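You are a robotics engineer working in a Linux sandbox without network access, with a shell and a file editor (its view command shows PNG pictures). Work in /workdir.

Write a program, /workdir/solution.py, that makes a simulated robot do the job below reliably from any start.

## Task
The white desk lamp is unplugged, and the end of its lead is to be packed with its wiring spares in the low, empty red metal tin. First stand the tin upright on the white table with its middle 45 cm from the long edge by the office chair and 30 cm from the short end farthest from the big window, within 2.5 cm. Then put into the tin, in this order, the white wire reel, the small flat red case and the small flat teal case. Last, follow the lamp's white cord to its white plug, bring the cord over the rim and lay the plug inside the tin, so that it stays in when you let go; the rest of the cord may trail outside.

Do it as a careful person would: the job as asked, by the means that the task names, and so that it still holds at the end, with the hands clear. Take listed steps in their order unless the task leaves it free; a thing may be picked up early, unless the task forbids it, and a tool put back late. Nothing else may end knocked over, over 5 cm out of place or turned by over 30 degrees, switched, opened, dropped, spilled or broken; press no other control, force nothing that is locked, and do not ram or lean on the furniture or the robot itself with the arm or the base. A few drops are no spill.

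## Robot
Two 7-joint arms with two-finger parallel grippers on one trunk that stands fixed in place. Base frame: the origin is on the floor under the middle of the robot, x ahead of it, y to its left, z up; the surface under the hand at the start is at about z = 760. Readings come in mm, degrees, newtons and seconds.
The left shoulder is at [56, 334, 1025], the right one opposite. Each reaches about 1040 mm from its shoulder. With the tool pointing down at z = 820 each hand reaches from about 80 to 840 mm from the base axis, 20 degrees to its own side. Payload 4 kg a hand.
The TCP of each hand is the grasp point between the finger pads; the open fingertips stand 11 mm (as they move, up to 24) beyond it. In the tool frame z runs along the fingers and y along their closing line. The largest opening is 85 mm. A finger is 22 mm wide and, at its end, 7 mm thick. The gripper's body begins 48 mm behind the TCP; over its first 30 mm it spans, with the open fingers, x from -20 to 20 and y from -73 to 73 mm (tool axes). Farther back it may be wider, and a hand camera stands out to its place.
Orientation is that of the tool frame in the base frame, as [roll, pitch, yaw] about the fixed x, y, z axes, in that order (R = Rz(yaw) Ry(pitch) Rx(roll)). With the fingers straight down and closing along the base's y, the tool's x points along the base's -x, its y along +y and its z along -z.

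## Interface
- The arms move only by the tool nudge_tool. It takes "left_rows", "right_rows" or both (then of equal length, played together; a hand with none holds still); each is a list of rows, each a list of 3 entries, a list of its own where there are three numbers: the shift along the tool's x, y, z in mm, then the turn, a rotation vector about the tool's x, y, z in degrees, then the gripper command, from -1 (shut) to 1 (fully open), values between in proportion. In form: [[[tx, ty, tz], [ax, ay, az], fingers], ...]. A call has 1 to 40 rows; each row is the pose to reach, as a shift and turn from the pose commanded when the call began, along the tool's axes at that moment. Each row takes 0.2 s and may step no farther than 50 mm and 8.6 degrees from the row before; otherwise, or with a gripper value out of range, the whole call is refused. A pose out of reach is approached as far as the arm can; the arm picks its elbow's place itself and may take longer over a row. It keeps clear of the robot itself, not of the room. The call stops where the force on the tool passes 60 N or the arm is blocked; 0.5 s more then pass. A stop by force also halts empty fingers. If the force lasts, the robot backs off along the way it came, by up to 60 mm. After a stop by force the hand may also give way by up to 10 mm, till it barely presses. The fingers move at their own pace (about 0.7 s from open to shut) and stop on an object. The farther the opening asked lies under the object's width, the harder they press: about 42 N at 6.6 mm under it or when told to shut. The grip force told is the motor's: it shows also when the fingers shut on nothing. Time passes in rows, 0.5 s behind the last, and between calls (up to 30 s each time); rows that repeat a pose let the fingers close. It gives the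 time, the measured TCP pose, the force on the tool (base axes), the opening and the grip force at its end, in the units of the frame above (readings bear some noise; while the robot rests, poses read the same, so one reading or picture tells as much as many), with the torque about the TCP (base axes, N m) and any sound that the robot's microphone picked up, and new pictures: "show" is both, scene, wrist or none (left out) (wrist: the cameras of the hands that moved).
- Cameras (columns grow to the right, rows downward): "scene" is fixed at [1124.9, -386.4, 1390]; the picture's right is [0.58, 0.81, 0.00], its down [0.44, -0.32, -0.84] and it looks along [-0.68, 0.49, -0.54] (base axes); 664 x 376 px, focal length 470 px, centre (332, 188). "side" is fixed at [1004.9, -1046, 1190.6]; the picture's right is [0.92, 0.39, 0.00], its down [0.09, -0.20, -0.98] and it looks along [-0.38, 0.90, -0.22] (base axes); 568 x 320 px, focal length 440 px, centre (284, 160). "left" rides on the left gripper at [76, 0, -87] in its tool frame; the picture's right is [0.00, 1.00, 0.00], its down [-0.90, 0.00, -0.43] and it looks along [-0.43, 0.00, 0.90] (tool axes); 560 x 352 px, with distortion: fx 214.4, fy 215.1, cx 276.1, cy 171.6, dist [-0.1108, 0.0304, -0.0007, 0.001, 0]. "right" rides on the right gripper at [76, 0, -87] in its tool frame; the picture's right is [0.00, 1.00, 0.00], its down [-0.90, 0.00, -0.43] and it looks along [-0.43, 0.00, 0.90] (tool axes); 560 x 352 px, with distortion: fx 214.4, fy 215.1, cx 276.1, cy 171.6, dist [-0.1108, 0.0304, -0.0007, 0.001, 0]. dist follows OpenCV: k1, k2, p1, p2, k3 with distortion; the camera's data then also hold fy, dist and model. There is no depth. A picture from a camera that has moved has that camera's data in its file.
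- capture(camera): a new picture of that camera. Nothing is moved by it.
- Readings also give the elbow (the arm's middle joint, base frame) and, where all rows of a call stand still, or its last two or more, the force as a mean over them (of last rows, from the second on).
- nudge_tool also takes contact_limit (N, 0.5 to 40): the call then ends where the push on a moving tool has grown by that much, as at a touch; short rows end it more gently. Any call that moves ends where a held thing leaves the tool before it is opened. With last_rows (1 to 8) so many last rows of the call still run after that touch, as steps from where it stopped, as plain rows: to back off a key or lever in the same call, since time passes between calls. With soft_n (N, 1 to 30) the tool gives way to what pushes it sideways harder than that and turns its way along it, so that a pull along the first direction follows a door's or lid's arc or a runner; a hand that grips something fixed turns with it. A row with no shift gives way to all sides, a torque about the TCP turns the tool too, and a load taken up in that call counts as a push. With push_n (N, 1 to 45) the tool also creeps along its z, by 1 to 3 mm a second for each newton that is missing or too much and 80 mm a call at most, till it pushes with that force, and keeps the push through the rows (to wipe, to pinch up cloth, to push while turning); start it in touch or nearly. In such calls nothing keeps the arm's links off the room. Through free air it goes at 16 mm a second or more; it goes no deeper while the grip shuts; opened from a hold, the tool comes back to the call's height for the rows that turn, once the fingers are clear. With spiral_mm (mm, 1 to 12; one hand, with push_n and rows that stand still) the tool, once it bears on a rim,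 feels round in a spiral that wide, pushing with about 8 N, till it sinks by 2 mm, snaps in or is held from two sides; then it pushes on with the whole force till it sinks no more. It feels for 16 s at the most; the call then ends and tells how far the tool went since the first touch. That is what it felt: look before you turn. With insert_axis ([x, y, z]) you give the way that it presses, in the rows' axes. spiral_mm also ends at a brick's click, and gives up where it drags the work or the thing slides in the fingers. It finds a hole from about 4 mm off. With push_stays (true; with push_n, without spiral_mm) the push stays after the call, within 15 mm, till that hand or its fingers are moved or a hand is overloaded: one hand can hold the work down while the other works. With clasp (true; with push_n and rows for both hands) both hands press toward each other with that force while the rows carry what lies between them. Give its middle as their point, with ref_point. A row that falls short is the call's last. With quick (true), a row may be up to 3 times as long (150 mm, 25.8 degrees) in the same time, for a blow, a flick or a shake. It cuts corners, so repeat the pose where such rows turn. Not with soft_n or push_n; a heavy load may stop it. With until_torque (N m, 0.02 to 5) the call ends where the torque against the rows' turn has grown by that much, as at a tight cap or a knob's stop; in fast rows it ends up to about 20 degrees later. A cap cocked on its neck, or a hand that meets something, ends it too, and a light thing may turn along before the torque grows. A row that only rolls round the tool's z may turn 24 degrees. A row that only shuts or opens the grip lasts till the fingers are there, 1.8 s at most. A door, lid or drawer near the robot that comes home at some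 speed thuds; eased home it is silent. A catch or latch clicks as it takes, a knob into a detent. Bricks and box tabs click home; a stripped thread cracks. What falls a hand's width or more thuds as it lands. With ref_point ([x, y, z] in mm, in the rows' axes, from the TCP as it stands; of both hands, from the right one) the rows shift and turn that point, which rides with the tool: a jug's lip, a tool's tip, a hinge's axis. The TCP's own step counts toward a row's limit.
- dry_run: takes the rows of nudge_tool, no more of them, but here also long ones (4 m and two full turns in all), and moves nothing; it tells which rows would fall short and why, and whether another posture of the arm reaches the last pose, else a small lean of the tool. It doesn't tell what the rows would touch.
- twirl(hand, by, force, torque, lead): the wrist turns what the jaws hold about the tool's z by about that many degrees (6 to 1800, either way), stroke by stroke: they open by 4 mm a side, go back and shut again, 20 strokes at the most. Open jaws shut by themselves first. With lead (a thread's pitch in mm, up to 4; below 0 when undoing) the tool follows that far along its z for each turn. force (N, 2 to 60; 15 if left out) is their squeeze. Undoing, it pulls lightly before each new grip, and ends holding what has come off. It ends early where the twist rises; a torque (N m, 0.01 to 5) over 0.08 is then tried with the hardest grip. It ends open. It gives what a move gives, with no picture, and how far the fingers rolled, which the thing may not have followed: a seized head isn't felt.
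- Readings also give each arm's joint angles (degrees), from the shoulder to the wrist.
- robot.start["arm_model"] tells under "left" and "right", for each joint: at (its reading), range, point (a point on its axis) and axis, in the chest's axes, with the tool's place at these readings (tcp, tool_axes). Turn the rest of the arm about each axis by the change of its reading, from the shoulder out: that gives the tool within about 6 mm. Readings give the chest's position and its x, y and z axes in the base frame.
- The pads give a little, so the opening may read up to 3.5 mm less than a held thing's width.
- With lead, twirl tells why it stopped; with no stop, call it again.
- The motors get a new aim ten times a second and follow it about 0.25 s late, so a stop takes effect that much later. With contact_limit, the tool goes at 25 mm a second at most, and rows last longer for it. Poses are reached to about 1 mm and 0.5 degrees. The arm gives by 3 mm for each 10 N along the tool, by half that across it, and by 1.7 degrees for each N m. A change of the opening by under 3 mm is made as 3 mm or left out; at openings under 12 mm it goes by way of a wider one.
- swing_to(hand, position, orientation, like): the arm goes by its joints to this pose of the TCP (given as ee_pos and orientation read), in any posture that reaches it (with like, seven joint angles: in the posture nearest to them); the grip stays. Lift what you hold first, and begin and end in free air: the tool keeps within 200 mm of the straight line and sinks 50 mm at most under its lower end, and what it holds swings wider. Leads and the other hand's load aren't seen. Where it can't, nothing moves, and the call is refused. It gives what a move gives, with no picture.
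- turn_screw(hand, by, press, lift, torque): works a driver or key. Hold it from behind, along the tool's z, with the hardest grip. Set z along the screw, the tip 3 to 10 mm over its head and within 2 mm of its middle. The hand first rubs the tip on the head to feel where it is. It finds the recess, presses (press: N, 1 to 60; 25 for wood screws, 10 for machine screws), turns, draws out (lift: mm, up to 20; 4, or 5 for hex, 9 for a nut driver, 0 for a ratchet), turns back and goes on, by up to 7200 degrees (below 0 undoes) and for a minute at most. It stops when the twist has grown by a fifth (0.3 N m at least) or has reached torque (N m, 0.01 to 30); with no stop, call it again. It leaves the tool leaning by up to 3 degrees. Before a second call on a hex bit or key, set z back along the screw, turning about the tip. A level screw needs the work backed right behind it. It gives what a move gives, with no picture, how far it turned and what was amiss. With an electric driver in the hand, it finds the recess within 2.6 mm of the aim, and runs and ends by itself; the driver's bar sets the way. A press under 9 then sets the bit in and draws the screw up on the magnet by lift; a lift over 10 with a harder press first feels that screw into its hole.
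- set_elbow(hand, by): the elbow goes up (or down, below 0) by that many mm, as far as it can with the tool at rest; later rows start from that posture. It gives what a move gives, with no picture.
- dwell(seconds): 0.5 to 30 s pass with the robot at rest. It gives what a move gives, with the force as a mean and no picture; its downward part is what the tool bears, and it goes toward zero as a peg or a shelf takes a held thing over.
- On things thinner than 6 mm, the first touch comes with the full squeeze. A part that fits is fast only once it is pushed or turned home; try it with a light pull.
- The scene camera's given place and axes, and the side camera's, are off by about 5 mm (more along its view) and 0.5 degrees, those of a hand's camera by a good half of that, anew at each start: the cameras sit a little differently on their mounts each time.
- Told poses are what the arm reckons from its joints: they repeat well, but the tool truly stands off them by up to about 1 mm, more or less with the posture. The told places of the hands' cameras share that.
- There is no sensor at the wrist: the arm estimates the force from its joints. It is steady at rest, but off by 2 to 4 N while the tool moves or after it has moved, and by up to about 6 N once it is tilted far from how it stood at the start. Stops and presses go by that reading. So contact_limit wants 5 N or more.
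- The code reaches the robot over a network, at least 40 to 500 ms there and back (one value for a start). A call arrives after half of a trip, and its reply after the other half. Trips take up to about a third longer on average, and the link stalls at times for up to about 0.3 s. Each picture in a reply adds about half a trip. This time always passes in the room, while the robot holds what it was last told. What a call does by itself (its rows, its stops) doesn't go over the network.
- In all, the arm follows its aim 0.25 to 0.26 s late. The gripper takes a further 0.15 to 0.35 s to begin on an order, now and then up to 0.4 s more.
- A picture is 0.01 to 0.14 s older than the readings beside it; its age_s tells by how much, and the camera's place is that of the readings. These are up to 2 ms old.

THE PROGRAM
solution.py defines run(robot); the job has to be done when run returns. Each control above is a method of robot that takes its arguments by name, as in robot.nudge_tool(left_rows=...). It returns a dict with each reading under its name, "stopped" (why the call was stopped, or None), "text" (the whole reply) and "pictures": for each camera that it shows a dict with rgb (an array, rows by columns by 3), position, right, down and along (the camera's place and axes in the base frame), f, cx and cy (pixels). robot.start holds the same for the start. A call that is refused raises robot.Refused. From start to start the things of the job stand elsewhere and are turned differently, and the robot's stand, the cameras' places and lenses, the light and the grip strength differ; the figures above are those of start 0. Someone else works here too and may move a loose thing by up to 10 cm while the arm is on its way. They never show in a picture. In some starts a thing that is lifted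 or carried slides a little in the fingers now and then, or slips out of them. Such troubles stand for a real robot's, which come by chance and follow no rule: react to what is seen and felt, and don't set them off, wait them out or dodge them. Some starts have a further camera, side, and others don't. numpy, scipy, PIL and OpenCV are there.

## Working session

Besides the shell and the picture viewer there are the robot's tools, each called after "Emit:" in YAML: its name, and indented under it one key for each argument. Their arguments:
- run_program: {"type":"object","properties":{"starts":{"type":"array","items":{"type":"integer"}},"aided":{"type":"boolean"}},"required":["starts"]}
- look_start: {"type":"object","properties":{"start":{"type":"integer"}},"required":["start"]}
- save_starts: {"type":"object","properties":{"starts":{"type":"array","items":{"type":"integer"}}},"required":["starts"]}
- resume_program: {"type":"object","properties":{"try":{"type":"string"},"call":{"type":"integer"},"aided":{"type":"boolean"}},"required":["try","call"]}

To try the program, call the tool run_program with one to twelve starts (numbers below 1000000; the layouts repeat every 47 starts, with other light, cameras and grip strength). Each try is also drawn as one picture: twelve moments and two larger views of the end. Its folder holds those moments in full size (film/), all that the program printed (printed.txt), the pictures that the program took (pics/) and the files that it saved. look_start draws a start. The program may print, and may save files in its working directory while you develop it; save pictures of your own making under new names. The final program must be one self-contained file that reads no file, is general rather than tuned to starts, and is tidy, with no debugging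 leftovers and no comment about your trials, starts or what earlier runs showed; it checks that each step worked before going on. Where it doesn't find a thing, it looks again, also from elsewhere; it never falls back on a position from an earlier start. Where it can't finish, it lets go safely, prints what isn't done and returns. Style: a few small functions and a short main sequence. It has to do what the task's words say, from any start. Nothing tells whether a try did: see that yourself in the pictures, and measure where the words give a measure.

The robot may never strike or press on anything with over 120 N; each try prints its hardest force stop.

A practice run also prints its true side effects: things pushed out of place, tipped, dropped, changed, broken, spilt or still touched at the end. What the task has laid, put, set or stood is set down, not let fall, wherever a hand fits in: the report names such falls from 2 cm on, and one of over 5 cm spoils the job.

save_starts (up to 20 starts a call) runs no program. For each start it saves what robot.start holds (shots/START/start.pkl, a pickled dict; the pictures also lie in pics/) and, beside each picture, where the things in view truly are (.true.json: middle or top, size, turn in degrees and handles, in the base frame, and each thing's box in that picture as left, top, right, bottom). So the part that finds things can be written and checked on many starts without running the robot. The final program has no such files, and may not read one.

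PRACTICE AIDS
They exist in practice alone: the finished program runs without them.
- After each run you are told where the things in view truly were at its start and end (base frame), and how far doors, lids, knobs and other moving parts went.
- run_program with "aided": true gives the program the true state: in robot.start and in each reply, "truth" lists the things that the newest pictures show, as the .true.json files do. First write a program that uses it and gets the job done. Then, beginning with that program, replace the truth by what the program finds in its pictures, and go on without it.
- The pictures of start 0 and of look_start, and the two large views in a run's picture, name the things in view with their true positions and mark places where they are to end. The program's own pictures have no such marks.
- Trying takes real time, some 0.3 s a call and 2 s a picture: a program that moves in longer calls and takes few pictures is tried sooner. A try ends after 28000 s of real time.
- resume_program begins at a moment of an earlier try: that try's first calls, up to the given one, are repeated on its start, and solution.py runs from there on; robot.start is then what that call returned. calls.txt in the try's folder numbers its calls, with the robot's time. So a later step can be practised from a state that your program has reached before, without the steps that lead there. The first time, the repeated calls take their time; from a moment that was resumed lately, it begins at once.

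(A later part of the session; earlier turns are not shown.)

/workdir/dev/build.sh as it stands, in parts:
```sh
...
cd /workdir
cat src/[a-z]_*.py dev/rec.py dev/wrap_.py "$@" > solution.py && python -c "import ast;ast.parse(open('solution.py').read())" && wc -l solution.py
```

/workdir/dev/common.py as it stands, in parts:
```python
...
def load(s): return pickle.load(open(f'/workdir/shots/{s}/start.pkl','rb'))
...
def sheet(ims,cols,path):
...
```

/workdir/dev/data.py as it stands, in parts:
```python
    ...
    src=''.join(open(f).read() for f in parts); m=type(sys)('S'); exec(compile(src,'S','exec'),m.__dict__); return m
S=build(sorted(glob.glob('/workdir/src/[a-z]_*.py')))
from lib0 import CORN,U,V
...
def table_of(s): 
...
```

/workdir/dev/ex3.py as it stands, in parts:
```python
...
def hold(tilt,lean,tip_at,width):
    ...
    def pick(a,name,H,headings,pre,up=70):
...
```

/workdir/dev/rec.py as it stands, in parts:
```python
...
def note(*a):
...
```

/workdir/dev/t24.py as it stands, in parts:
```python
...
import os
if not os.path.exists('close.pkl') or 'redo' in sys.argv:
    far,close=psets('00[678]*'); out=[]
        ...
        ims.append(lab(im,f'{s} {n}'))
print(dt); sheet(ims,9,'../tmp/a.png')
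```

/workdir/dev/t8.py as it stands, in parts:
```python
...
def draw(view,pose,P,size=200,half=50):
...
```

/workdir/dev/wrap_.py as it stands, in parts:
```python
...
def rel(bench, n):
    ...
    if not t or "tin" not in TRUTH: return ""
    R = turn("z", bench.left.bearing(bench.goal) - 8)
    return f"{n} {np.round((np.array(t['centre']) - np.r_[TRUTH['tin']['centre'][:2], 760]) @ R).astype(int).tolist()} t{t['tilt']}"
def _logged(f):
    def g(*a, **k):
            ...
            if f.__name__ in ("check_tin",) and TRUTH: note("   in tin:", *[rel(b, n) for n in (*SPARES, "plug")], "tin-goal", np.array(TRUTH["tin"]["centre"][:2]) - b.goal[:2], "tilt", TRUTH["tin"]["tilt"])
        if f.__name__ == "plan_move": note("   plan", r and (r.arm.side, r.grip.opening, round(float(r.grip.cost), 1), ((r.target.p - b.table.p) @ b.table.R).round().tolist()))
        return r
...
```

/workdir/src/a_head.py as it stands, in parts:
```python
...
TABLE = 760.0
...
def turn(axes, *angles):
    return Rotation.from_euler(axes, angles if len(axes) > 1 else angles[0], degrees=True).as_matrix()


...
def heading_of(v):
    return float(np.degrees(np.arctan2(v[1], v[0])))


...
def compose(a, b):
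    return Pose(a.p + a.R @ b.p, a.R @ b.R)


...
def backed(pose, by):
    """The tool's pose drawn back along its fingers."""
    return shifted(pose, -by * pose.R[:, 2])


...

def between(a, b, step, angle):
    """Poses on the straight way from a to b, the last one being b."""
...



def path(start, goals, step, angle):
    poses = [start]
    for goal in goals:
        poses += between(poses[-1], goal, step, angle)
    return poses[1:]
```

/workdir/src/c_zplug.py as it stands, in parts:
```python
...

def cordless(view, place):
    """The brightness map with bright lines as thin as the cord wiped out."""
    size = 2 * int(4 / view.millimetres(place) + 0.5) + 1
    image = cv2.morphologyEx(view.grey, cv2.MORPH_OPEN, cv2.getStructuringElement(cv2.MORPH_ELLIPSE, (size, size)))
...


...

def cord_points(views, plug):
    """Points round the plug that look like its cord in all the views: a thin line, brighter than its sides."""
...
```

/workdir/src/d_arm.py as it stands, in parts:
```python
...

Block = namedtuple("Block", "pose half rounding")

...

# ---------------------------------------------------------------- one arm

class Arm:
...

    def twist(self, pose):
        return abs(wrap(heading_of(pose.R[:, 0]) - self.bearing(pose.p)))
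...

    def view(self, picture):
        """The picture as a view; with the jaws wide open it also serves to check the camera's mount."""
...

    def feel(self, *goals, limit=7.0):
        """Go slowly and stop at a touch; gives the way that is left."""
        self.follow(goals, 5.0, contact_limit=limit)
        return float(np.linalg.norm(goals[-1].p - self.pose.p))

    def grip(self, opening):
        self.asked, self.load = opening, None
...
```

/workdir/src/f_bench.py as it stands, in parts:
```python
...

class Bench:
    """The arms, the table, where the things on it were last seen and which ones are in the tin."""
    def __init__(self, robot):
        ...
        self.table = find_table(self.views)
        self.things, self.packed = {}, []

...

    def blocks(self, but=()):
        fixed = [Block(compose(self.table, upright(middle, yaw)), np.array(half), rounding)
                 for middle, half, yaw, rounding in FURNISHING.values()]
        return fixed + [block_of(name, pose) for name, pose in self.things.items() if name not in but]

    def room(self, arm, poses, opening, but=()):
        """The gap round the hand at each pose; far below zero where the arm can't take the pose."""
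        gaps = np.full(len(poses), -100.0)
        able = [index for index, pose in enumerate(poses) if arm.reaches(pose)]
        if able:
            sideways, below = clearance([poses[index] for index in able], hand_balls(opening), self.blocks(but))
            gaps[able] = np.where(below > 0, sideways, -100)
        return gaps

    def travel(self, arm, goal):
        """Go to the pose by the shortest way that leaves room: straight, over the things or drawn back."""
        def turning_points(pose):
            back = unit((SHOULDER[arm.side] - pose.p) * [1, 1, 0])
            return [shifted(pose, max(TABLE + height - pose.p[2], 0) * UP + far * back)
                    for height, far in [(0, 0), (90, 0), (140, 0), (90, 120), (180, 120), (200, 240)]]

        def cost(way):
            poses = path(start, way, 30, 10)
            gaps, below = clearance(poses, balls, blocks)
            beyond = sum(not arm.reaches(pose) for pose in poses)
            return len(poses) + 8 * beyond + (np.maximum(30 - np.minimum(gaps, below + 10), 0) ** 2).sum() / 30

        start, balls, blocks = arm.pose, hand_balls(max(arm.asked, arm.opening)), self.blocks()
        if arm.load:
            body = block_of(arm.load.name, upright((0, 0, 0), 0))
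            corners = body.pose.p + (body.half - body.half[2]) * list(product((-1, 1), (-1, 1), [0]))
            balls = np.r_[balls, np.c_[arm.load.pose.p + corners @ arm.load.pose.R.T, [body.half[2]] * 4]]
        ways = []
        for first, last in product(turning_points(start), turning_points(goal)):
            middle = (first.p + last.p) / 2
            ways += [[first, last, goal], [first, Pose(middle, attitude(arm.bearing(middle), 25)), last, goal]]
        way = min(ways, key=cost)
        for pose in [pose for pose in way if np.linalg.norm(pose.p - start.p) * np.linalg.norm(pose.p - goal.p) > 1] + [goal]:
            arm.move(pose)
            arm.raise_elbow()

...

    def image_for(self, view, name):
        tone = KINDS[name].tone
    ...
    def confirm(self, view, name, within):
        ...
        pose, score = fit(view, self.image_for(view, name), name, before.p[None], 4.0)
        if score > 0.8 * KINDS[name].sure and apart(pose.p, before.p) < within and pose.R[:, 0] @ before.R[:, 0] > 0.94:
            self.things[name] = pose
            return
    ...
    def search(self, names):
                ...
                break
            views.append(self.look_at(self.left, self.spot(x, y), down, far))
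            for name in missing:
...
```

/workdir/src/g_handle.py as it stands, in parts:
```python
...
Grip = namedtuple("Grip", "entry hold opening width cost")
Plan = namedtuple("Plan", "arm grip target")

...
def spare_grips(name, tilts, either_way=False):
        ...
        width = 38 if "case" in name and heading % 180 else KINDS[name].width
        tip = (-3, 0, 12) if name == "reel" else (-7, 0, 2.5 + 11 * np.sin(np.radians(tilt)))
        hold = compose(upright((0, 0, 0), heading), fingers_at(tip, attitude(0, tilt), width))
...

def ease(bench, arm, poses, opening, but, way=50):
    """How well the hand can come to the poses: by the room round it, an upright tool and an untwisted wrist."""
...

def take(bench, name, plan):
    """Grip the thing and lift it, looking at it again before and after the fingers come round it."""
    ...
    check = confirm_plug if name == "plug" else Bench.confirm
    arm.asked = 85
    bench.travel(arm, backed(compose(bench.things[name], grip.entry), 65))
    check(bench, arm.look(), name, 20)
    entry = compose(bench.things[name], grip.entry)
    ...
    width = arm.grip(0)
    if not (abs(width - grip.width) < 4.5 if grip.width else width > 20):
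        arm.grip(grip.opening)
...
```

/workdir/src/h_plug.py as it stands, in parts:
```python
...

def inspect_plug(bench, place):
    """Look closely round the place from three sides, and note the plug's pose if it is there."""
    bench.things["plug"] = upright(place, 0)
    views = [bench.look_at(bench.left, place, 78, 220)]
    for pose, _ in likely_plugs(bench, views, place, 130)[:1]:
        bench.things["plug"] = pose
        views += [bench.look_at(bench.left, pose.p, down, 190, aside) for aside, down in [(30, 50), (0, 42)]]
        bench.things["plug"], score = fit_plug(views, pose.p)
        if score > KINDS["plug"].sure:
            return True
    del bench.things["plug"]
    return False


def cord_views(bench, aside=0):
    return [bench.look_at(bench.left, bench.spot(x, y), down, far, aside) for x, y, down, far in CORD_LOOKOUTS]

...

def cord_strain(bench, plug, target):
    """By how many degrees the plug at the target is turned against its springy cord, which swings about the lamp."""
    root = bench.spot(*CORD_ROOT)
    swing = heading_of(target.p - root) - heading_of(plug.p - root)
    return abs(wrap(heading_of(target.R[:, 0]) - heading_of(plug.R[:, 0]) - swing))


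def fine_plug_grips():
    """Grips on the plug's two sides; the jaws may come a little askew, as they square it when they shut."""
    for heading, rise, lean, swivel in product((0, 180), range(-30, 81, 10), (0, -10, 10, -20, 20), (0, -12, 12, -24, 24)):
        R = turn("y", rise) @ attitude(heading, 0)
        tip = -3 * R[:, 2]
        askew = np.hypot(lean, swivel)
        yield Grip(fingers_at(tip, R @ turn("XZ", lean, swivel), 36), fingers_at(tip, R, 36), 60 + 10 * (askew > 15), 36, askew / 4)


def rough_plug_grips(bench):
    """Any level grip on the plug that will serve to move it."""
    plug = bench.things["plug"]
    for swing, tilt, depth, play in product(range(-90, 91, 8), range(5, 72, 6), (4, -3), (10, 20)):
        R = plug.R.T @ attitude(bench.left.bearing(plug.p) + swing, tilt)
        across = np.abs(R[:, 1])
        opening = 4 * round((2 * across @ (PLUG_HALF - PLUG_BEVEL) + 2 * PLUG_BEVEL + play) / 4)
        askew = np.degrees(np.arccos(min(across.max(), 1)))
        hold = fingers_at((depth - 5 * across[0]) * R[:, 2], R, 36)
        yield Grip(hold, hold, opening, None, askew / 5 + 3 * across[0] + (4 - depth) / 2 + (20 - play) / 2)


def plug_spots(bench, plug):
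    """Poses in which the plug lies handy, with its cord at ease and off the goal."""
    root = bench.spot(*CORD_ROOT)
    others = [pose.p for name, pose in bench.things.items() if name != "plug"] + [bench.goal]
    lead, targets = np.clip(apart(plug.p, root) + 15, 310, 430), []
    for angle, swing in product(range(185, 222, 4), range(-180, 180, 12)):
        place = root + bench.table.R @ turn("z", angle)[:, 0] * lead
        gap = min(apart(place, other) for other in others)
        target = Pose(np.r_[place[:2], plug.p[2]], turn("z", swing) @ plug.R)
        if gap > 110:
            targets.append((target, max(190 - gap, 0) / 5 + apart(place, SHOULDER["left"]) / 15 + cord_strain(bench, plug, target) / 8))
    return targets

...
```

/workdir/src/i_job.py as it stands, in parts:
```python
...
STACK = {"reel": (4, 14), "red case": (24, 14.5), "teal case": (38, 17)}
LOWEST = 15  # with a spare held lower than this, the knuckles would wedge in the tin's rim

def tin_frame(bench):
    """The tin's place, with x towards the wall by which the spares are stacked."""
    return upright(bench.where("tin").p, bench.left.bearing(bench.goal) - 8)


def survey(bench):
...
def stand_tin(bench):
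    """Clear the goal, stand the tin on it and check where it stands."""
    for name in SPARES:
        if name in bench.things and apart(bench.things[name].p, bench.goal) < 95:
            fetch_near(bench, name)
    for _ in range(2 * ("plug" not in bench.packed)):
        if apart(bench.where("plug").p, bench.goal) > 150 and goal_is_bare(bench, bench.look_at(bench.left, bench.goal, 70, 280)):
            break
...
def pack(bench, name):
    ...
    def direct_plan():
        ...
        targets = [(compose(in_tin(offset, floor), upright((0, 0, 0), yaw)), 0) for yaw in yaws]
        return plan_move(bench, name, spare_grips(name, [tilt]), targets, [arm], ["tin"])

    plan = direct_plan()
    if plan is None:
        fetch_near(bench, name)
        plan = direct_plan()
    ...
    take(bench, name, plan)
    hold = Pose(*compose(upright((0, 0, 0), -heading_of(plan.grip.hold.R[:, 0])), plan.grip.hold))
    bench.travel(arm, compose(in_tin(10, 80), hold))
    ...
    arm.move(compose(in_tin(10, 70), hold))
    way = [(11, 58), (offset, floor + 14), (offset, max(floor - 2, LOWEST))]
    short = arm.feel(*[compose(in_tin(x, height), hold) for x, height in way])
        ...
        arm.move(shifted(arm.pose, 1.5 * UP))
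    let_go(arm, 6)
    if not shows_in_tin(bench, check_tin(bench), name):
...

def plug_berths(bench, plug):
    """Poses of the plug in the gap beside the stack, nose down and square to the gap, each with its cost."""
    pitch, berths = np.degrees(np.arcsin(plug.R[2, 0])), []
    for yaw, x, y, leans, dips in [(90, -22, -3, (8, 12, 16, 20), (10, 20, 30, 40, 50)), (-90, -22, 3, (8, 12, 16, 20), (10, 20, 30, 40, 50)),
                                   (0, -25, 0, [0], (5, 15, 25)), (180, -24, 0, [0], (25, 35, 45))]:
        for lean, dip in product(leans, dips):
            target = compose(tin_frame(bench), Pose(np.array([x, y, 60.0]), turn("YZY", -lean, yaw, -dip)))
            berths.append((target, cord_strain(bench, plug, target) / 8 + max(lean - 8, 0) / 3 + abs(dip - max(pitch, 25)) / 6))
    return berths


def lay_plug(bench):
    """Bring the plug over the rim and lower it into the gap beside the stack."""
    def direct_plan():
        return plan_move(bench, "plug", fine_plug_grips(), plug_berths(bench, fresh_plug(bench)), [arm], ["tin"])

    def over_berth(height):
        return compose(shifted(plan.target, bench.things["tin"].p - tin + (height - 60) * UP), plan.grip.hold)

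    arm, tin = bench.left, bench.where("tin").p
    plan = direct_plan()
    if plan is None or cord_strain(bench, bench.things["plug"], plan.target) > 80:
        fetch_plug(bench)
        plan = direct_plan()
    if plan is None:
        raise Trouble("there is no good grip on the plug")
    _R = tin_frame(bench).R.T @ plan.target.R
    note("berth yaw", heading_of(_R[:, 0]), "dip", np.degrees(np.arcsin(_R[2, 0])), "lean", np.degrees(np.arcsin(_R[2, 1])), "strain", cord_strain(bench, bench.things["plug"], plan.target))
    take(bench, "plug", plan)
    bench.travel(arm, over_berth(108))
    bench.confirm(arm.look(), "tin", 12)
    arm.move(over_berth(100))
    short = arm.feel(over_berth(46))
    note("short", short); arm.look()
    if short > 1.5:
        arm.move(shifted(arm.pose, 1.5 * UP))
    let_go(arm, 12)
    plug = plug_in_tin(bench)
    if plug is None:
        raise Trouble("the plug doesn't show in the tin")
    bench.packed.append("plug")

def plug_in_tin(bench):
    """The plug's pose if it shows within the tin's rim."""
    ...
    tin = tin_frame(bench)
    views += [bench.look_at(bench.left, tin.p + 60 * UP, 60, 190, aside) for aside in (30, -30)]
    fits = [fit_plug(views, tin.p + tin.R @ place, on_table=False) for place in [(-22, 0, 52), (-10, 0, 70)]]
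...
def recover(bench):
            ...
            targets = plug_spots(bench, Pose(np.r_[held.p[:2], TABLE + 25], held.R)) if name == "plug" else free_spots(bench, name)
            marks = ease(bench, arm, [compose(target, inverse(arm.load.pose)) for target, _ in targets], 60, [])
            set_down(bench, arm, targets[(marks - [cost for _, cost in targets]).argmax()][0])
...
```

```bash
cd /workdir; mkdir -p dev/bak; cp -r src dev/bak/src_008; python - <<'E'
import re
def sub(path, old, new, count=1):
    s=open(path).read(); assert old in s, (path, old[:60]); open(path,'w').write(s.replace(old,new,count))
def cut(path, start, end, new):
    s=open(path).read(); a=s.index(start); b=s.index(end,a) if end else len(s); open(path,'w').write(s[:a]+new+s[b:])
A='src/a_head.py'
sub(A,'return float(np.degrees(np.arctan2(v[1], v[0])))','return np.degrees(np.arctan2(v[..., 1], v[..., 0]))')
sub(A,'return Pose(a.p + a.R @ b.p, a.R @ b.R)','return Pose(a.p + (a.R @ b.p[..., None])[..., 0], a.R @ b.R)')
sub(A,'-by * pose.R[:, 2])','-by * pose.R[..., 2])')
sub(A,'def between(a, b','''def batch(poses):
    """Many poses as one, with arrays for its parts."""
    return Pose(*map(np.array, zip(*poses)))


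def angle_between(a, b):
    return np.degrees(Rotation.from_matrix(a.R.T @ b.R).magnitude())


def between(a, b''')
sub(A,'\n\n\n\ndef path','\n\n\ndef path')

D='src/d_arm.py'
cut(D,'Block = namedtuple','# ---------------------------------------------------------------- one arm','''Block = namedtuple("Block", "pose half rounding hollow", defaults=[False])


def distance_to(block, points):
    """Signed distance of points from an upright block with rounded corners; a hollow one is only its wall."""
    x, y, z = np.moveaxis(np.abs((points - block.pose.p) @ block.pose.R) - block.half, -1, 0)
    x, y = x + block.rounding, y + block.rounding
    side = np.hypot(np.maximum(x, 0), np.maximum(y, 0)) + np.minimum(np.maximum(x, y), 0) - block.rounding
    if block.hollow:
        side = np.abs(side + 2.5) - 2.5
    return np.hypot(np.maximum(side, 0), np.maximum(z, 0)) + np.minimum(np.maximum(side, z), 0)


def clearance(poses, balls, blocks):
    """For each pose, the least gap (up to 30 mm) between the balls and the blocks, and that to the table."""
    points = poses.p[:, None] + balls[:, :3] @ poses.R.transpose(0, 2, 1)
    gaps = np.full(len(points), 30.0)
    for block in blocks:
        near = np.minimum(distance_to(block, backed(poses, 80).p), distance_to(block, backed(poses, 260).p)) < 165
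        gaps[near] = np.minimum(gaps[near], (distance_to(block, points[near]) - balls[:, 3]).min(1))
    return gaps, (points[..., 2] - balls[:, 3]).min(1) - TABLE


''')
cut(D,'    def twist(self','    def view(self','''    def twist(self, poses):
        return abs(wrap(heading_of(poses.R[..., 0]) - self.bearing(poses.p)))

    def wrist(self, poses):
        """The way from the shoulder to the wrist."""
        return backed(poses, 309.5).p - SHOULDER[self.side]

    def reaches(self, poses):
        far = np.linalg.norm(self.wrist(poses), axis=-1)
        return (far > 275) & (far < 722) & (self.twist(poses) < 140)

    def straightness(self, poses):
        """From 0 to 1, how near the hand comes to lining up with the forearm, where the wrist may flip over."""
        wrist = self.wrist(poses)
        far, tool = np.linalg.norm(wrist, axis=-1), poses.R[..., 2]
        droop = np.arccos(np.clip((far ** 2 + 314 ** 2 - 421 ** 2) / (628 * far), -1, 1)) - np.arcsin(wrist[..., 2] / far)
        ahead = (tool * unit(wrist * [1, 1, 0])).sum(-1)
        return np.clip((20 - np.degrees(np.arctan2(-tool[..., 2], ahead) - droop)) / 20, 0, 1)

    @property
    def wound(self):
        """Whether the wrist's joints stand so far round that they may run into their stops."""
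        return abs(self.reading[self.side + "_joint angles"][4]) > 95

''')
cut(D,'    def feel(self','    def grip(self','''    def feel(self, *goals, limit=7.0):
        """Go slowly and stop at a touch; gives the way that is left, a degree of turn counting as a millimetre."""
        self.follow(goals, 5.0, contact_limit=limit)
        return np.linalg.norm(goals[-1].p - self.pose.p) + max(angle_between(goals[-1], self.pose) - 3, 0)

''')

P='src/c_zplug.py'
cut(P,'def cord_points',None,'''def cord_marks(view, points, along):
    """By how much a line that runs this way through the points is brighter than both its sides."""
    def brightness(aside):
        return np.mean([sample(view.maps["grey"], view.project(points + aside + on * along)) for on in (-3, 0, 3)], 0)

    across = unit(np.cross(along, points - view.eye))
    left, right = (np.fmin(brightness(3.2 * side * across), brightness(4.6 * side * across)) for side in (-1, 1))
    return brightness(0) - np.maximum(left, right)


def cord_points(views, plug):
    """Points round the plug, 3 mm apart, that look like its cord in all the views."""
    points = np.random.default_rng(0).uniform([-85, -85, TABLE - plug.p[2]], [85, 85, 100], (250000, 3)) + plug.p
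    points = points[plug_distance(plug, points) > 5]
    for view in views:
        pixels, white = view.project(points), sample(view.grey, view.project(plug.p))
        ridges = sample(cv2.dilate(view.grey - cordless(view, plug.p), None), pixels)
        points = points[(ridges > 0.02) & (sample(view.grey, pixels) > white - 0.45)]
    ways = unit(np.array(list(product((-1.0, 0.0, 1.0), repeat=3))[:13]))
    marks = np.nan_to_num([np.min([cord_marks(view, points, way) for view in views], 0) for way in ways])
    return 3 * np.unique(np.round(points[marks.max(0) > 0.03] / 3), axis=0)
''')

F='src/f_bench.py'
cut(F,'    def blocks(self','    def image_for','''    def blocks(self, but=()):
        fixed = [Block(compose(self.table, upright(middle, yaw)), np.array(half), rounding)
                 for middle, half, yaw, rounding in FURNISHING.values()]
        return fixed + [block_of(name, pose) for name, pose in self.things.items() if name not in but]

    def travel(self, arm, goal):
        """Go to the pose by the shortest way that leaves room: straight, over the things or drawn back."""
        def turning_points(pose):
            back = unit((SHOULDER[arm.side] - pose.p) * [1, 1, 0])
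            return [shifted(pose, max(TABLE + height - pose.p[2], 0) * UP + far * back)
                    for height, far in [(0, 0), (90, 0), (140, 0), (90, 120), (180, 120), (200, 240)]]

        def cost(way):
            poses = batch(path(start, way, 30, 10))
            gaps, below = clearance(poses, balls, blocks)
            pull = np.maximum(np.linalg.norm(poses.p - self.spot(*CORD_ROOT), axis=1) - 400, 0) * tethered
            return (1 + 8 * ~arm.reaches(poses) + np.maximum(30 - np.minimum(gaps, below + 10), 0) ** 2 / 30 + pull).sum()

        start, balls, blocks = arm.pose, hand_balls(max(arm.asked, arm.opening)), self.blocks()
        tethered = bool(arm.load) and arm.load.name == "plug"
        if arm.load:
            body = block_of(arm.load.name, upright((0, 0, 0), 0))
            corners = body.pose.p + (body.half - body.half[2]) * list(product((-1, 1), (-1, 1), [0]))
            balls = np.r_[balls, np.c_[arm.load.pose.p + corners @ arm.load.pose.R.T, [body.half[2]] * 4]]
        ways = []
        for first, last in product(turning_points(start), turning_points(goal)):
            middle = (first.p + last.p) / 2
            ways += [[first, last, goal], [first, Pose(middle, attitude(arm.bearing(middle), 25)), last, goal]]
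        way = min(ways, key=cost)
        for pose in [pose for pose in way if np.linalg.norm(pose.p - start.p) * np.linalg.norm(pose.p - goal.p) > 1] + [goal]:
            arm.move(pose)
            arm.raise_elbow()

    def unwind(self, arm):
        if arm.wound:
            self.travel(arm, arm.home)
            arm.swing_home()

    def look_at(self, point, down, far, aside=0.0):
        """The left hand's view of the point from about that steeply above, that far off and that much from the side.

        From afar the point is in the picture's middle; from close by it may be off it, to spare the wrist."""
        arm, close = self.left, far < 250
        changes = np.array(list(product((0, -10, 10, -20, 20, -35, 35, -50, 50), (0, -8, 8, -16, 16, -24, -32), (0, 30, 60, 100),
                                        (0, 0.5, 1) if close else [0], range(0, 61, 10) if close else [0])))
        swing, dip, further, straighten, lower = changes.T
        swing, slope = aside + swing, down + dip
        eyes = point - (far + further)[:, None] * turn("ZY", arm.bearing(point) + swing, slope)[..., 0]
        R = attitude(arm.bearing(point) + swing * (1 - straighten), 115.5 - slope - lower)
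        poses = Pose(eyes - R @ CAMERA, R)
        up, across, ahead = (unit(point - eyes)[:, None] @ R @ turn("y", -25.5))[:, 0].T
        askance = np.maximum(np.maximum(np.abs(across) / 0.75, np.abs(up - 0.22 * ahead) / 0.3) - ahead, 0)
        blocks = [block for block in self.blocks() if distance_to(block, point) > 15]
        free = np.min([distance_to(block, np.linspace(point, eyes, 20)).min(0) for block in blocks], axis=0)
        costs = np.abs(changes) @ [1, 1.2, 0.25, 2, 0.1] + 300 * askance + 2 * np.maximum(28 - free, 0)
        costs += 10 * np.maximum(25 - room(arm, poses, 85, self.blocks()), 0) + 30 * close * arm.straightness(poses)
        arm.asked = arm.asked if arm.load else 85
        self.travel(arm, Pose(poses.p[costs.argmin()], poses.R[costs.argmin()]))
        return arm.look()

''')
sub(F,'''class Bench:''','''def room(arm, poses, opening, blocks):
    """The gap round the hand at each pose; far below zero where the arm can't take the pose."""
    gaps, able = np.full(len(poses.p), -100.0), arm.reaches(poses)
    sideways, below = clearance(Pose(poses.p[able], poses.R[able]), hand_balls(opening), blocks)
    gaps[able] = np.where(below > 0, sideways, -100)
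    return gaps


class Bench:''')
sub(F,'''        if score > 0.8 * KINDS[name].sure and apart(pose.p, before.p) < within and pose.R[:, 0] @ before.R[:, 0] > 0.94:
''','''        turned = "case" in name and angle_between(before, pose) > 20
        if score > 0.8 * KINDS[name].sure and apart(pose.p, before.p) < within and not turned:
''')
sub(F,'self.look_at(self.left, ','self.look_at(')
sub(F,'self.things, self.packed = {}, []','self.things, self.packed, self.cord = {}, [], np.zeros((0, 3))')
sub(A,'''    return Rotation.from_euler(axes, angles if len(axes) > 1 else angles[0], degrees=True).as_matrix()''',
'''    """The rotation by the angles about the axes; arrays of angles give arrays of rotations."""
    return Rotation.from_euler(axes, np.stack(np.broadcast_arrays(*angles), -1), degrees=True).as_matrix()''')

G='src/g_handle.py'
cut(G,'def ease(','def take(','''def ease(arm, poses, opening, blocks):
    """How well the hand can come to the poses: by the room round it, an upright tool and an easy wrist."""
    gaps = np.minimum(room(arm, poses, opening, blocks), room(arm, backed(poses, 50), opening, blocks))
    strain = arm.twist(poses) / 30 + np.degrees(np.arccos(-poses.R[:, 2, 2] * 0.999)) / 8 + 3 * arm.straightness(poses)
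    return np.where(gaps > 0, np.minimum(gaps, 15) - strain, -np.inf)


def plan_move(bench, name, grips, targets, arms, there=None):
    """The best arm, grip and target (from pairs of a pose and its cost), or None if none will do.

    The hand has to keep clear of the other things, and at the target of the blocks that are there."""
    thing, blocks, grips, picks = bench.where(name), bench.blocks([name]), list(grips), []
    for arm, opening in product(arms, {grip.opening for grip in grips} if targets else []):
        alike = [grip for grip in grips if grip.opening == opening]
        marks = ease(arm, compose(thing, batch(grip.entry for grip in alike)), opening, blocks)
        picks += [(mark - grip.cost - 6 * (arm is bench.right), arm, grip) for mark, grip in zip(marks, alike) if mark > -np.inf]
    plan, tried = None, set()
    places, costs = (batch(pose for pose, _ in targets), np.array([cost for _, cost in targets])) if picks else (None, None)
    for mark, arm, grip in sorted(picks, key=lambda pick: -pick[0]):
        if (arm, id(grip.hold)) in tried or (plan and mark + 15 - costs.min() < plan.mark):
            continue
        tried.add((arm, id(grip.hold)))
        marks = mark + ease(arm, compose(places, grip.hold), grip.width + 10, there or blocks) - costs
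        if marks.max() > (plan.mark if plan else -np.inf):
            plan = Plan(arm, grip, targets[marks.argmax()][0], marks.max())
    return plan


''')
sub(G,'"arm grip target"','"arm grip target mark"')
sub(G,'''    arm.asked = 85
    bench.travel(arm, backed(''','''    arm.asked = 85
    bench.unwind(arm)
    bench.travel(arm, backed(''')
sub(G,'if not (abs(width - grip.width) < 4.5 if grip.width else width > 20):','if not (width > 2.5 if name == "plug" else abs(width - grip.width) < 5):')
sub(G,'tip = (-3, 0, 12) if name == "reel" else (-7, 0, 2.5 + 11 * np.sin(np.radians(tilt)))','tip = (-3, 0, 13) if name == "reel" else (-7, 0, max(6.5, 2.5 + 11 * np.sin(np.radians(tilt))))')

H='src/h_plug.py'
sub(H,'bench.look_at(bench.left, ','bench.look_at(',9)
cut(H,'def inspect_plug','def cord_views','''def inspect_plug(bench, place):
    """Look closely round the place from three sides, and note the plug's pose and its cord if it is there."""
    bench.things["plug"] = upright(place, 0)
    views = [bench.look_at(place, 80, 220)]
    for pose, _ in likely_plugs(bench, views, place, 130)[:1]:
        bench.things["plug"] = pose
        views += [bench.look_at(pose.p, 48, 200, aside) for aside in (45, -35)]
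        bench.things["plug"], score = fit_plug(views, pose.p)
        if score > KINDS["plug"].sure:
            bench.cord = cord_points(views, bench.things["plug"])
            return True
    del bench.things["plug"]
    return False


''')
cut(H,'def cord_strain','def plug_spots','''def cord_strain(bench, plug, target):
    """By how many degrees the plug at the target is turned against its springy cord, which swings about the lamp."""
    root = bench.spot(*CORD_ROOT)
    swing = heading_of(target.p - root) - heading_of(plug.p - root)
    return angle_between(compose(upright((0, 0, 0), swing), plug), target)


def plug_skin():
    """Points spread over the plug's body, and their normals."""
    around = np.random.default_rng(0).uniform(-1, 1, (6000, 3)) * (PLUG_HALF + 1)
    core = np.clip(around, PLUG_BEVEL - PLUG_HALF, PLUG_HALF - PLUG_BEVEL)
    shell = np.abs(np.linalg.norm(around - core, axis=1) - PLUG_BEVEL) < 1
    return (core + PLUG_BEVEL * unit(around - core))[shell], unit(around - core)[shell]


def plug_grips(bench):
    """Grips on the plug's sides or ends, costed by how much of it the pads get and by the cord in their way.

    The jaws may come askew, as they square the plug when they shut."""
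    def under_pads(points, margin):
        return (np.abs(points[:, 0] - tips[:, :1]) < 11 + margin) & (points[:, 2] < tips[:, 2:] + margin)

    plug, (skin, normals) = bench.things["plug"], plug_skin()
    cord = (bench.cord - plug.p) @ plug.R
    tips = np.array(list(product((-12, -6, 0, 6, 12), [0], (-8, -4, 0, 4, 9))), float)
    askews = np.array(list(product((0, -12, 12, -24, 24, -36, 36), repeat=2)))
    for quarter, rise in product(range(0, 360, 90), range(0, 360, 12)):
        square, width = turn("ZY", quarter, rise) @ attitude(0, 0), 40 if quarter % 180 else 36
        holds = [fingers_at(square @ tip, square, width) for tip in tips]
        entries = square @ turn("XZ", *askews.T)
        usable = ((plug.R @ entries)[:, 2, 2] < -0.2) & bench.left.reaches(fingers_at(plug.p, plug.R @ entries, width))
        for R, askew in zip(entries[usable], np.hypot(*askews[usable].T)):
            body, stubs, lead, facing = skin @ R, PLUG_STUBS @ R, cord @ R, normals @ R[:, 1]
            cover = np.minimum(*(under_pads(body, -2) @ np.clip((side * facing - 0.7) / 0.25, 0, 1) for side in (-1, 1)))
            half, stub = ((under_pads(points, 1) * np.abs(points[:, 1])).max(1) for points in (body, stubs))
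            tangle = under_pads(lead, 4) @ (np.abs(np.abs(lead[:, 1]) - 42) < 28).astype(float)
            costs = askew / 4 + 120 / (cover + 1) + np.maximum(stub - half, 0) + np.minimum(tangle / 2, 20)
            for index, play in product(np.nonzero(costs < 40)[0], (10, 22)):
                opening = min(6 * round((2 * max(half[index], stub[index]) + play) / 6), 84)
                yield Grip(fingers_at(R @ tips[index], R, width), holds[index], opening, width, costs[index] + (22 - play) / 2)


''')
sub(H,'rough_plug_grips(bench)','plug_grips(bench)')
sub(P,'''

def cordless(''','''PLUG_STUBS = np.r_[[(x, y, 2.5 + z) for x in (24, 30, 35) for y, z in [(4, 0), (-4, 0), (0, 4), (0, -4)]], [(42, 0, 2.5)],
                   [(0, y, z) for y in (-11, 11) for z in (-18, -24, -30)]]


def cordless(''')

J='src/i_job.py'
sub(J,'bench.look_at(bench.left, ','bench.look_at(',9)
sub(J,'''    for name in SPARES:
        if name in bench.things and apart(bench.things[name].p, bench.goal) < 95:''','''    bench.where("tin")
    for name in SPARES:
        if name in bench.things and apart(bench.things[name].p, bench.goal) < 95:''')
sub(J,'spare_grips(name, [tilt]), targets, [arm], ["tin"])','spare_grips(name, [tilt]), targets, [arm], bench.blocks([name, "tin"]))')
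sub(J,'''    plan = direct_plan()
    if plan is None:
        fetch_near''','''    if name not in bench.things and shows_in_tin(bench, check_tin(bench), name):
        return bench.packed.append(name)
    plan = direct_plan()
    if plan is None:
        fetch_near''')
sub(J,'Pose(*compose(upright((0, 0, 0), -heading_of(plan.grip.hold.R[:, 0])), plan.grip.hold))','compose(upright((0, 0, 0), -heading_of(plan.grip.hold.R[:, 0])), plan.grip.hold)')
sub(J,'max(floor - 2, LOWEST)','max(floor + 1.5, LOWEST)')
sub(J,'LOWEST = 15','LOWEST = 17')
sub(J,'let_go(arm, 6)','let_go(arm, 4.5)')
cut(J,'def plug_berths','def plug_in_tin','''def plug_berths(bench, plug):
    """Poses of the plug just over the gap beside the stack, each with its cost; along the gap it lies deepest."""
    lengthwise = [(yaw, dip, lean, -22, 0) for yaw, dip, lean in product((90, -90), (20, 32, 44), (4, 12))]
    anyhow = [(yaw, dip, 0, -21, 14 + 3 * (yaw != 0)) for yaw, dip in product(range(-180, 180, 15), (0, 15))]
    frame, berths = tin_frame(bench), []
    for yaw, dip, lean, x, cost in lengthwise + anyhow:
        target = compose(frame, Pose(np.array([x, 0, BERTH + 6 * bool(cost)]), turn("YZY", lean, yaw, -dip)))
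        from_lamp = np.degrees(np.arccos(target.R[:, 0] @ unit(bench.spot(*CORD_ROOT) - target.p)))
        berths.append((target, cost + cord_strain(bench, plug, target) / 8 + max(from_lamp - 90, 0) / 5 + abs(dip - 36) / 8 * (cost == 0)))
    return berths


def lay_plug(bench):
    """Bring the plug over the rim and lower it into the gap beside the stack."""
    def direct_plan():
        berths, frame = plug_berths(bench, fresh_plug(bench)), tin_frame(bench)
        top = block_of("teal case", compose(frame, upright((STACK["teal case"][1], 0, STACK["teal case"][0]), 0)))
        there = bench.blocks(["plug", "tin"]) + [top, block_of("tin", frame)._replace(hollow=True)]
        return plan_move(bench, "plug", plug_grips(bench), berths, [arm], there)

    def over_berth(height):
        place = np.r_[(plan.target.p + bench.things["tin"].p - tin)[:2], TABLE + height]
        return compose(Pose(place, plan.target.R), plan.grip.hold)

    arm, tin = bench.left, bench.where("tin").p
    plan = direct_plan()
    if plan is None or (plan.mark < -10 and apart(bench.things["plug"].p, SHOULDER["left"]) > 850):
        fetch_plug(bench)
        plan = direct_plan()
    if plan is None:
        raise Trouble("there is no good grip on the plug")
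    take(bench, "plug", plan)
    if arm.opening < 28:
        raise Trouble("the plug hangs by its cord")
    bench.travel(arm, over_berth(102))
    bench.confirm(arm.look(), "tin", 12)
    arm.move(over_berth(98))
    short = arm.feel(over_berth(51))
    note("short", short); arm.look()
    if short > 28:
        arm.move(over_berth(102), step=10)
        raise Trouble("the plug doesn't go down into the tin")
    if short > 1.5:
        arm.move(shifted(arm.pose, 1.5 * UP))
    let_go(arm, 8)
    if plug_in_tin(bench) is None:
        raise Trouble("the plug doesn't show in the tin")
    bench.packed.append("plug")


''')
sub(J,'LOWEST = 17','BERTH = 68.0\nLOWEST = 17')
sub(J,'60 * UP, 60, 190, aside) for aside in (30, -30)]','60 * UP, 55, 190, aside) for aside in (55, -55)]')
sub(J,'marks = ease(bench, arm, [compose(target, inverse(arm.load.pose)) for target, _ in targets], 60, [])','marks = ease(arm, compose(batch(pose for pose, _ in targets), inverse(arm.load.pose)), 60, bench.blocks())')
E
python - <<'E'
import scipy; print(scipy.__version__)
from scipy.spatial.transform import Rotation as R
import numpy as np
print(R.from_euler('z',np.stack(np.broadcast_arrays(30),-1),degrees=True).as_matrix().shape, R.from_euler('z',np.stack(np.broadcast_arrays(np.array([30,40])),-1),degrees=True).as_matrix().shape)
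E
```

```text
1.16.1
(1, 3, 3) (2, 3, 3)
```

```bash
cd /workdir; cat > dev/ed.py <<'E'
def sub(path, old, new, count=1):
    s=open(path).read(); assert old in s, (path, old[:70]); open(path,'w').write(s.replace(old,new,count))
def cut(path, start, end, new):
    s=open(path).read(); a=s.index(start); b=s.index(end,a) if end else len(s); open(path,'w').write(s[:a]+new+s[b:])
A,B,C,P,D,R,F,G,H,J=['/workdir/src/'+n+'.py' for n in 'a_head b_view c_things c_zplug d_arm e_room f_bench g_handle h_plug i_job'.split()]
E
cd dev; python - <<'E'
from ed import *
sub(A,'''    return Rotation.from_euler(axes, np.stack(np.broadcast_arrays(*angles), -1), degrees=True).as_matrix()''',
'''    angles = np.stack(np.broadcast_arrays(*angles), -1)
    return Rotation.from_euler(axes, angles.reshape(-1, len(axes)), degrees=True).as_matrix().reshape(*angles.shape[:-1], 3, 3)''')
sub(J,'bench.left.bearing(bench.goal) - 8)','bench.left.bearing(bench.goal) - 35)')
sub(J,'(20, 32, 44), (4, 12))','(20, 32, 44), (-8, 0, 8))')
sub(J,'abs(dip - 36) / 8 * (cost == 0)','(abs(dip - 32) / 8 + abs(lean) / 6) * (cost == 0)')
sub(G,'''        tip = (-3, 0, 13) if name == "reel" else (-7, 0, max(6.5, 2.5 + 11 * np.sin(np.radians(tilt))))''',
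'''        ahead = min(tilt / 4 - (6 if name == "reel" else 10), 0)
        tip = (ahead, 0, 13 if name == "reel" else max(6.5, 2.5 + 11 * np.sin(np.radians(tilt))))''')
sub('wrap_.py','bench.left.bearing(bench.goal) - 8','bench.left.bearing(bench.goal) - 35')
sub('wrap_.py','''round(float(r.grip.cost), 1), ((r.target.p - b.table.p) @ b.table.R).round().tolist()))''','''round(float(r.grip.cost), 1), ((r.target.p - b.table.p) @ b.table.R).round().tolist(), "mark", round(float(r.mark), 1)), describe(b, r) if r and a[1] == "plug" else "")''')
open('wrap_.py','a').write('''
def describe(b, r):
    e = compose(b.things["plug"], r.grip.entry); h = r.grip.hold; tip = backed(h, -fingertip(r.grip.width)).p @ h.R
    s = f"{'side' if r.grip.width == 36 else 'end'} askew {angle_between(h, r.grip.entry):.0f} tip {tip[0]:.0f},{tip[2]:.0f} tilt {np.degrees(np.arccos(-e.R[2, 2])):.0f} twist {b.left.twist(e):.0f} gap {room(b.left, batch([e]), r.grip.opening, b.blocks(['plug']))[0]:.0f}"
    if "tin" in b.things and apart(r.target.p, b.things["tin"].p) < 40:
        Q = tin_frame(b).R.T @ r.target.R; t = compose(r.target, h)
        s += f" BERTH yaw {heading_of(Q[:, 0]):.0f} dip {np.degrees(np.arcsin(Q[2, 0])):.0f} lean {np.degrees(np.arcsin(Q[2, 1])):.0f} tilt {np.degrees(np.arccos(-t.R[2, 2])):.0f} twist {b.left.twist(t):.0f}"
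    return s + f" strain {cord_strain(b, b.things['plug'], r.target):.0f}"
''')
E
cat > t26.py <<'E'
from pd import *
from itertools import product
S.note=lambda *a:None
w=open('wrap_.py').read(); exec(w[w.index('def describe'):],S.__dict__)
class Rb: start={}
D=pickle.load(open('close.pkl','rb')); ims=[]
def mk(s):
    b=S.Bench.__new__(S.Bench); b.table=table_of(s); b.packed=list(S.SPARES); b.left=S.Arm(Rb,'left'); b.right=S.Arm(Rb,'right'); b.things={'tin':S.upright(b.goal,0)}; return b
def handlines(im,v,tool,opening,q,k,size):
    tip=S.fingertip(opening)
    for j in(-1,1):
        P=np.array([(-11,j*opening/2,tip-45),(-11,j*opening/2,tip),(11,j*opening/2,tip),(11,j*opening/2,tip-45)])@tool.R.T+tool.p
        L=((v.project(P)-q)*k+size/2).astype(np.int32); cv2.polylines(im,[L],False,(0,255,0) if j<0 else (0,200,255),1,cv2.LINE_AA)
for s,n,vs,pose,T in [D[i] for i in eval(sys.argv[1])]:
    views=[S.View(p,S.Pose(*t),w,o) for p,t,w,o in vs]; pose=S.Pose(*pose); b=mk(s); b.things['plug']=pose
    t0=time.time(); b.cord=S.cord_points(views,pose); t1=time.time(); G=list(S.plug_grips(b)); t2=time.time()
    frame=S.tin_frame(b); top=S.block_of("teal case", S.compose(frame, S.upright((17,0,38),0)))
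    there=b.blocks(["plug","tin"])+[top,S.block_of("tin",frame)._replace(hollow=True)]
    p1=S.plan_move(b,'plug',G,S.plug_berths(b,pose),[b.left],there); t3=time.time()
    p2=S.plan_move(b,'plug',G,S.plug_spots(b,pose),[b.left]); t4=time.time()
    print(s,n,len(b.cord),len(G),'t',np.diff([t0,t1,t2,t3,t4]))
    for p in(p1,p2): print('    ',p and (round(p.mark,1),round(p.grip.cost,1),p.grip.opening,S.describe(b,p)))
    p=p1 if p1 and(p1.mark>-10 or S.apart(pose.p,S.SHOULDER['left'])<850) else p2
    for v in views:
        size=220;half=85; c=pose.p+[0,0,10]; im=draw(v,None,c,size,half); q=v.project(c); k=size/(2*half/v.millimetres(c))
        for x in (v.project(b.cord)-q)*k+size/2: cv2.circle(im,(int(x[0]),int(x[1])),0,(255,0,0),-1)
        if p: handlines(im,v,S.compose(pose,p.grip.entry),p.grip.opening,q,k,size)
        ims.append(lab(im,f'{s} {n}'))
sheet(ims,9,'../tmp/a.png')
E
python t26.py '[0,28,31,16,7,8,9,10,11,37,40,41,42,38,32]'
```

```text
0 old 97 14508 t [0.1 0.3 0.3 0.2]
     (np.float64(-3.2), np.float64(8.4), 66, 'end askew 17 tip 12,9 tilt 24 twist 7 gap 29 BERTH yaw 90 dip 20 lean -0 tilt 31 twist 44 strain 49')
     (np.float64(-38.7), np.float64(9.3), 72, 'end askew 27 tip 6,9 tilt 24 twist 6 gap 30 strain 7')
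1 121 1890 4874 t [0.7 0.1 0.1 0.1]
     (np.float64(-45.8), np.float64(29.5), 72, 'end askew 24 tip 6,-0 tilt 64 twist 50 gap 14 BERTH yaw 93 dip 20 lean -8 tilt 20 twist 31 strain 137')
     (np.float64(-67.2), np.float64(21.8), 66, 'end askew 12 tip -12,4 tilt 52 twist 14 gap 6 strain 4')
2 122 440 18238 t [0.3 0.4 0.5 0.2]
     (np.float64(4.9), np.float64(7.9), 60, 'side askew 0 tip 6,-0 tilt 18 twist 19 gap 30 BERTH yaw 87 dip 20 lean 8 tilt 33 twist 50 strain 18')
     (np.float64(-27.4), np.float64(3.2), 60, 'side askew 0 tip -12,9 tilt 18 twist 19 gap 30 strain 4')
3 85 692 2504 t [0.4 0.1 0.  0.1]
     (np.float64(-57.3), np.float64(23.0), 48, 'side askew 38 tip -0,-8 tilt 64 twist 73 gap 1 BERTH yaw -82 dip 43 lean -8 tilt 64 twist 40 strain 59')
     (np.float64(-83.7), np.float64(23.0), 48, 'side askew 38 tip -0,-8 tilt 64 twist 73 gap 1 strain 5')
9 old 479 5174 t [0.2 0.1 0.2 0.1]
     (np.float64(-34.8), np.float64(15.4), 48, 'side askew 12 tip -0,-4 tilt 53 twist 1 gap 2 BERTH yaw 87 dip 20 lean 8 tilt 68 twist 37 strain 56')
     (np.float64(-62.4), np.float64(12.1), 48, 'side askew 12 tip -6,4 tilt 53 twist 1 gap 1 strain 0')
10 old 482 4972 t [0.1 0.1 0.3 0.2]
     (np.float64(-29.4), np.float64(14.8), 66, 'side askew 17 tip 12,0 tilt 53 twist 24 gap 19 BERTH yaw 15 dip 0 lean 0 tilt 84 twist 22 strain 47')
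     (np.float64(-56.8), np.float64(12.6), 66, 'side askew 17 tip 6,-4 tilt 53 twist 24 gap 14 strain 30')
12 old 464 3956 t [0.7 0.1 0.1 0.1]
     (np.float64(-42.3), np.float64(22.5), 48, 'side askew 12 tip -0,-8 tilt 48 twist 10 gap 0 BERTH yaw -90 dip 20 lean 0 tilt 28 twist 55 strain 46')
     (np.float64(-72.3), np.float64(22.5), 48, 'side askew 12 tip -0,-8 tilt 48 twist 10 gap 0 strain 2')
13 old 481 3348 t [0.5 0.1 0.1 0.1]
     (np.float64(-54.6), np.float64(38.6), 60, 'side askew 50 tip -0,-4 tilt 61 twist 65 gap 6 BERTH yaw -90 dip 32 lean 0 tilt 16 twist 54 strain 40')
     (np.float64(-78.5), np.float64(33.7), 66, 'end askew 27 tip -12,0 tilt 56 twist 77 gap 15 strain 42')
14 old 380 5380 t [0.2 0.1 0.2 0.2]
     (np.float64(-40.3), np.float64(20.0), 54, 'side askew 27 tip 6,-8 tilt 53 twist 53 gap 2 BERTH yaw -82 dip 43 lean -8 tilt 52 twist 45 strain 69')
     (np.float64(-58.7), np.float64(8.4), 60, 'side askew 12 tip -6,-4 tilt 53 twist 15 gap 1 strain 11')
7 33 553 7822 t [0.2 0.2 0.5 0.2]
     (np.float64(-23.5), np.float64(8.5), 66, 'end askew 17 tip -12,0 tilt 32 twist 57 gap 30 BERTH yaw 150 dip 15 lean -0 tilt 28 twist 18 strain 107')
     (np.float64(-39.5), np.float64(6.9), 66, 'end askew 17 tip -12,9 tilt 32 twist 57 gap 30 strain 3')
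8 120 434 1774 t [0.2 0.1 0.  0.1]
     None
     None
8 165 542 13952 t [0.2 0.3 0.5 0.2]
     (np.float64(-9.9), np.float64(27.0), 60, 'side askew 0 tip 12,-4 tilt 30 twist 7 gap 30 BERTH yaw 90 dip 44 lean 0 tilt 32 twist 54 strain 7')
     (np.float64(-46.1), np.float64(6.2), 60, 'side askew 12 tip -12,9 tilt 42 twist 9 gap 30 strain 3')
8 184 357 9812 t [0.1 0.2 0.6 0.3]
     (np.float64(-26.0), np.float64(7.7), 60, 'side askew 0 tip -0,-4 tilt 52 twist 15 gap 19 BERTH yaw 165 dip 15 lean 0 tilt 33 twist 128 strain 98')
     (np.float64(-50.4), np.float64(8.8), 60, 'side askew 0 tip 12,0 tilt 52 twist 15 gap 28 strain 18')
7 57 303 10346 t [0.1 0.2 0.3 0.2]
     (np.float64(3.5), np.float64(6.0), 60, 'side askew 0 tip 0,-8 tilt 19 twist 17 gap 30 BERTH yaw -90 dip 44 lean -0 tilt 16 twist 55 strain 14')
     (np.float64(-27.5), np.float64(1.1), 60, 'side askew 0 tip -0,9 tilt 19 twist 17 gap 30 strain 0')
4 107 614 6308 t [0.4 0.2 0.3 0.1]
     (np.float64(-27.3), np.float64(25.8), 66, 'side askew 43 tip -0,4 tilt 42 twist 73 gap 11 BERTH yaw 87 dip 20 lean 8 tilt 33 twist 50 strain 13')
     (np.float64(-52.7), np.float64(12.3), 60, 'end askew 0 tip -12,-8 tilt 49 twist 49 gap 12 strain 3')
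```

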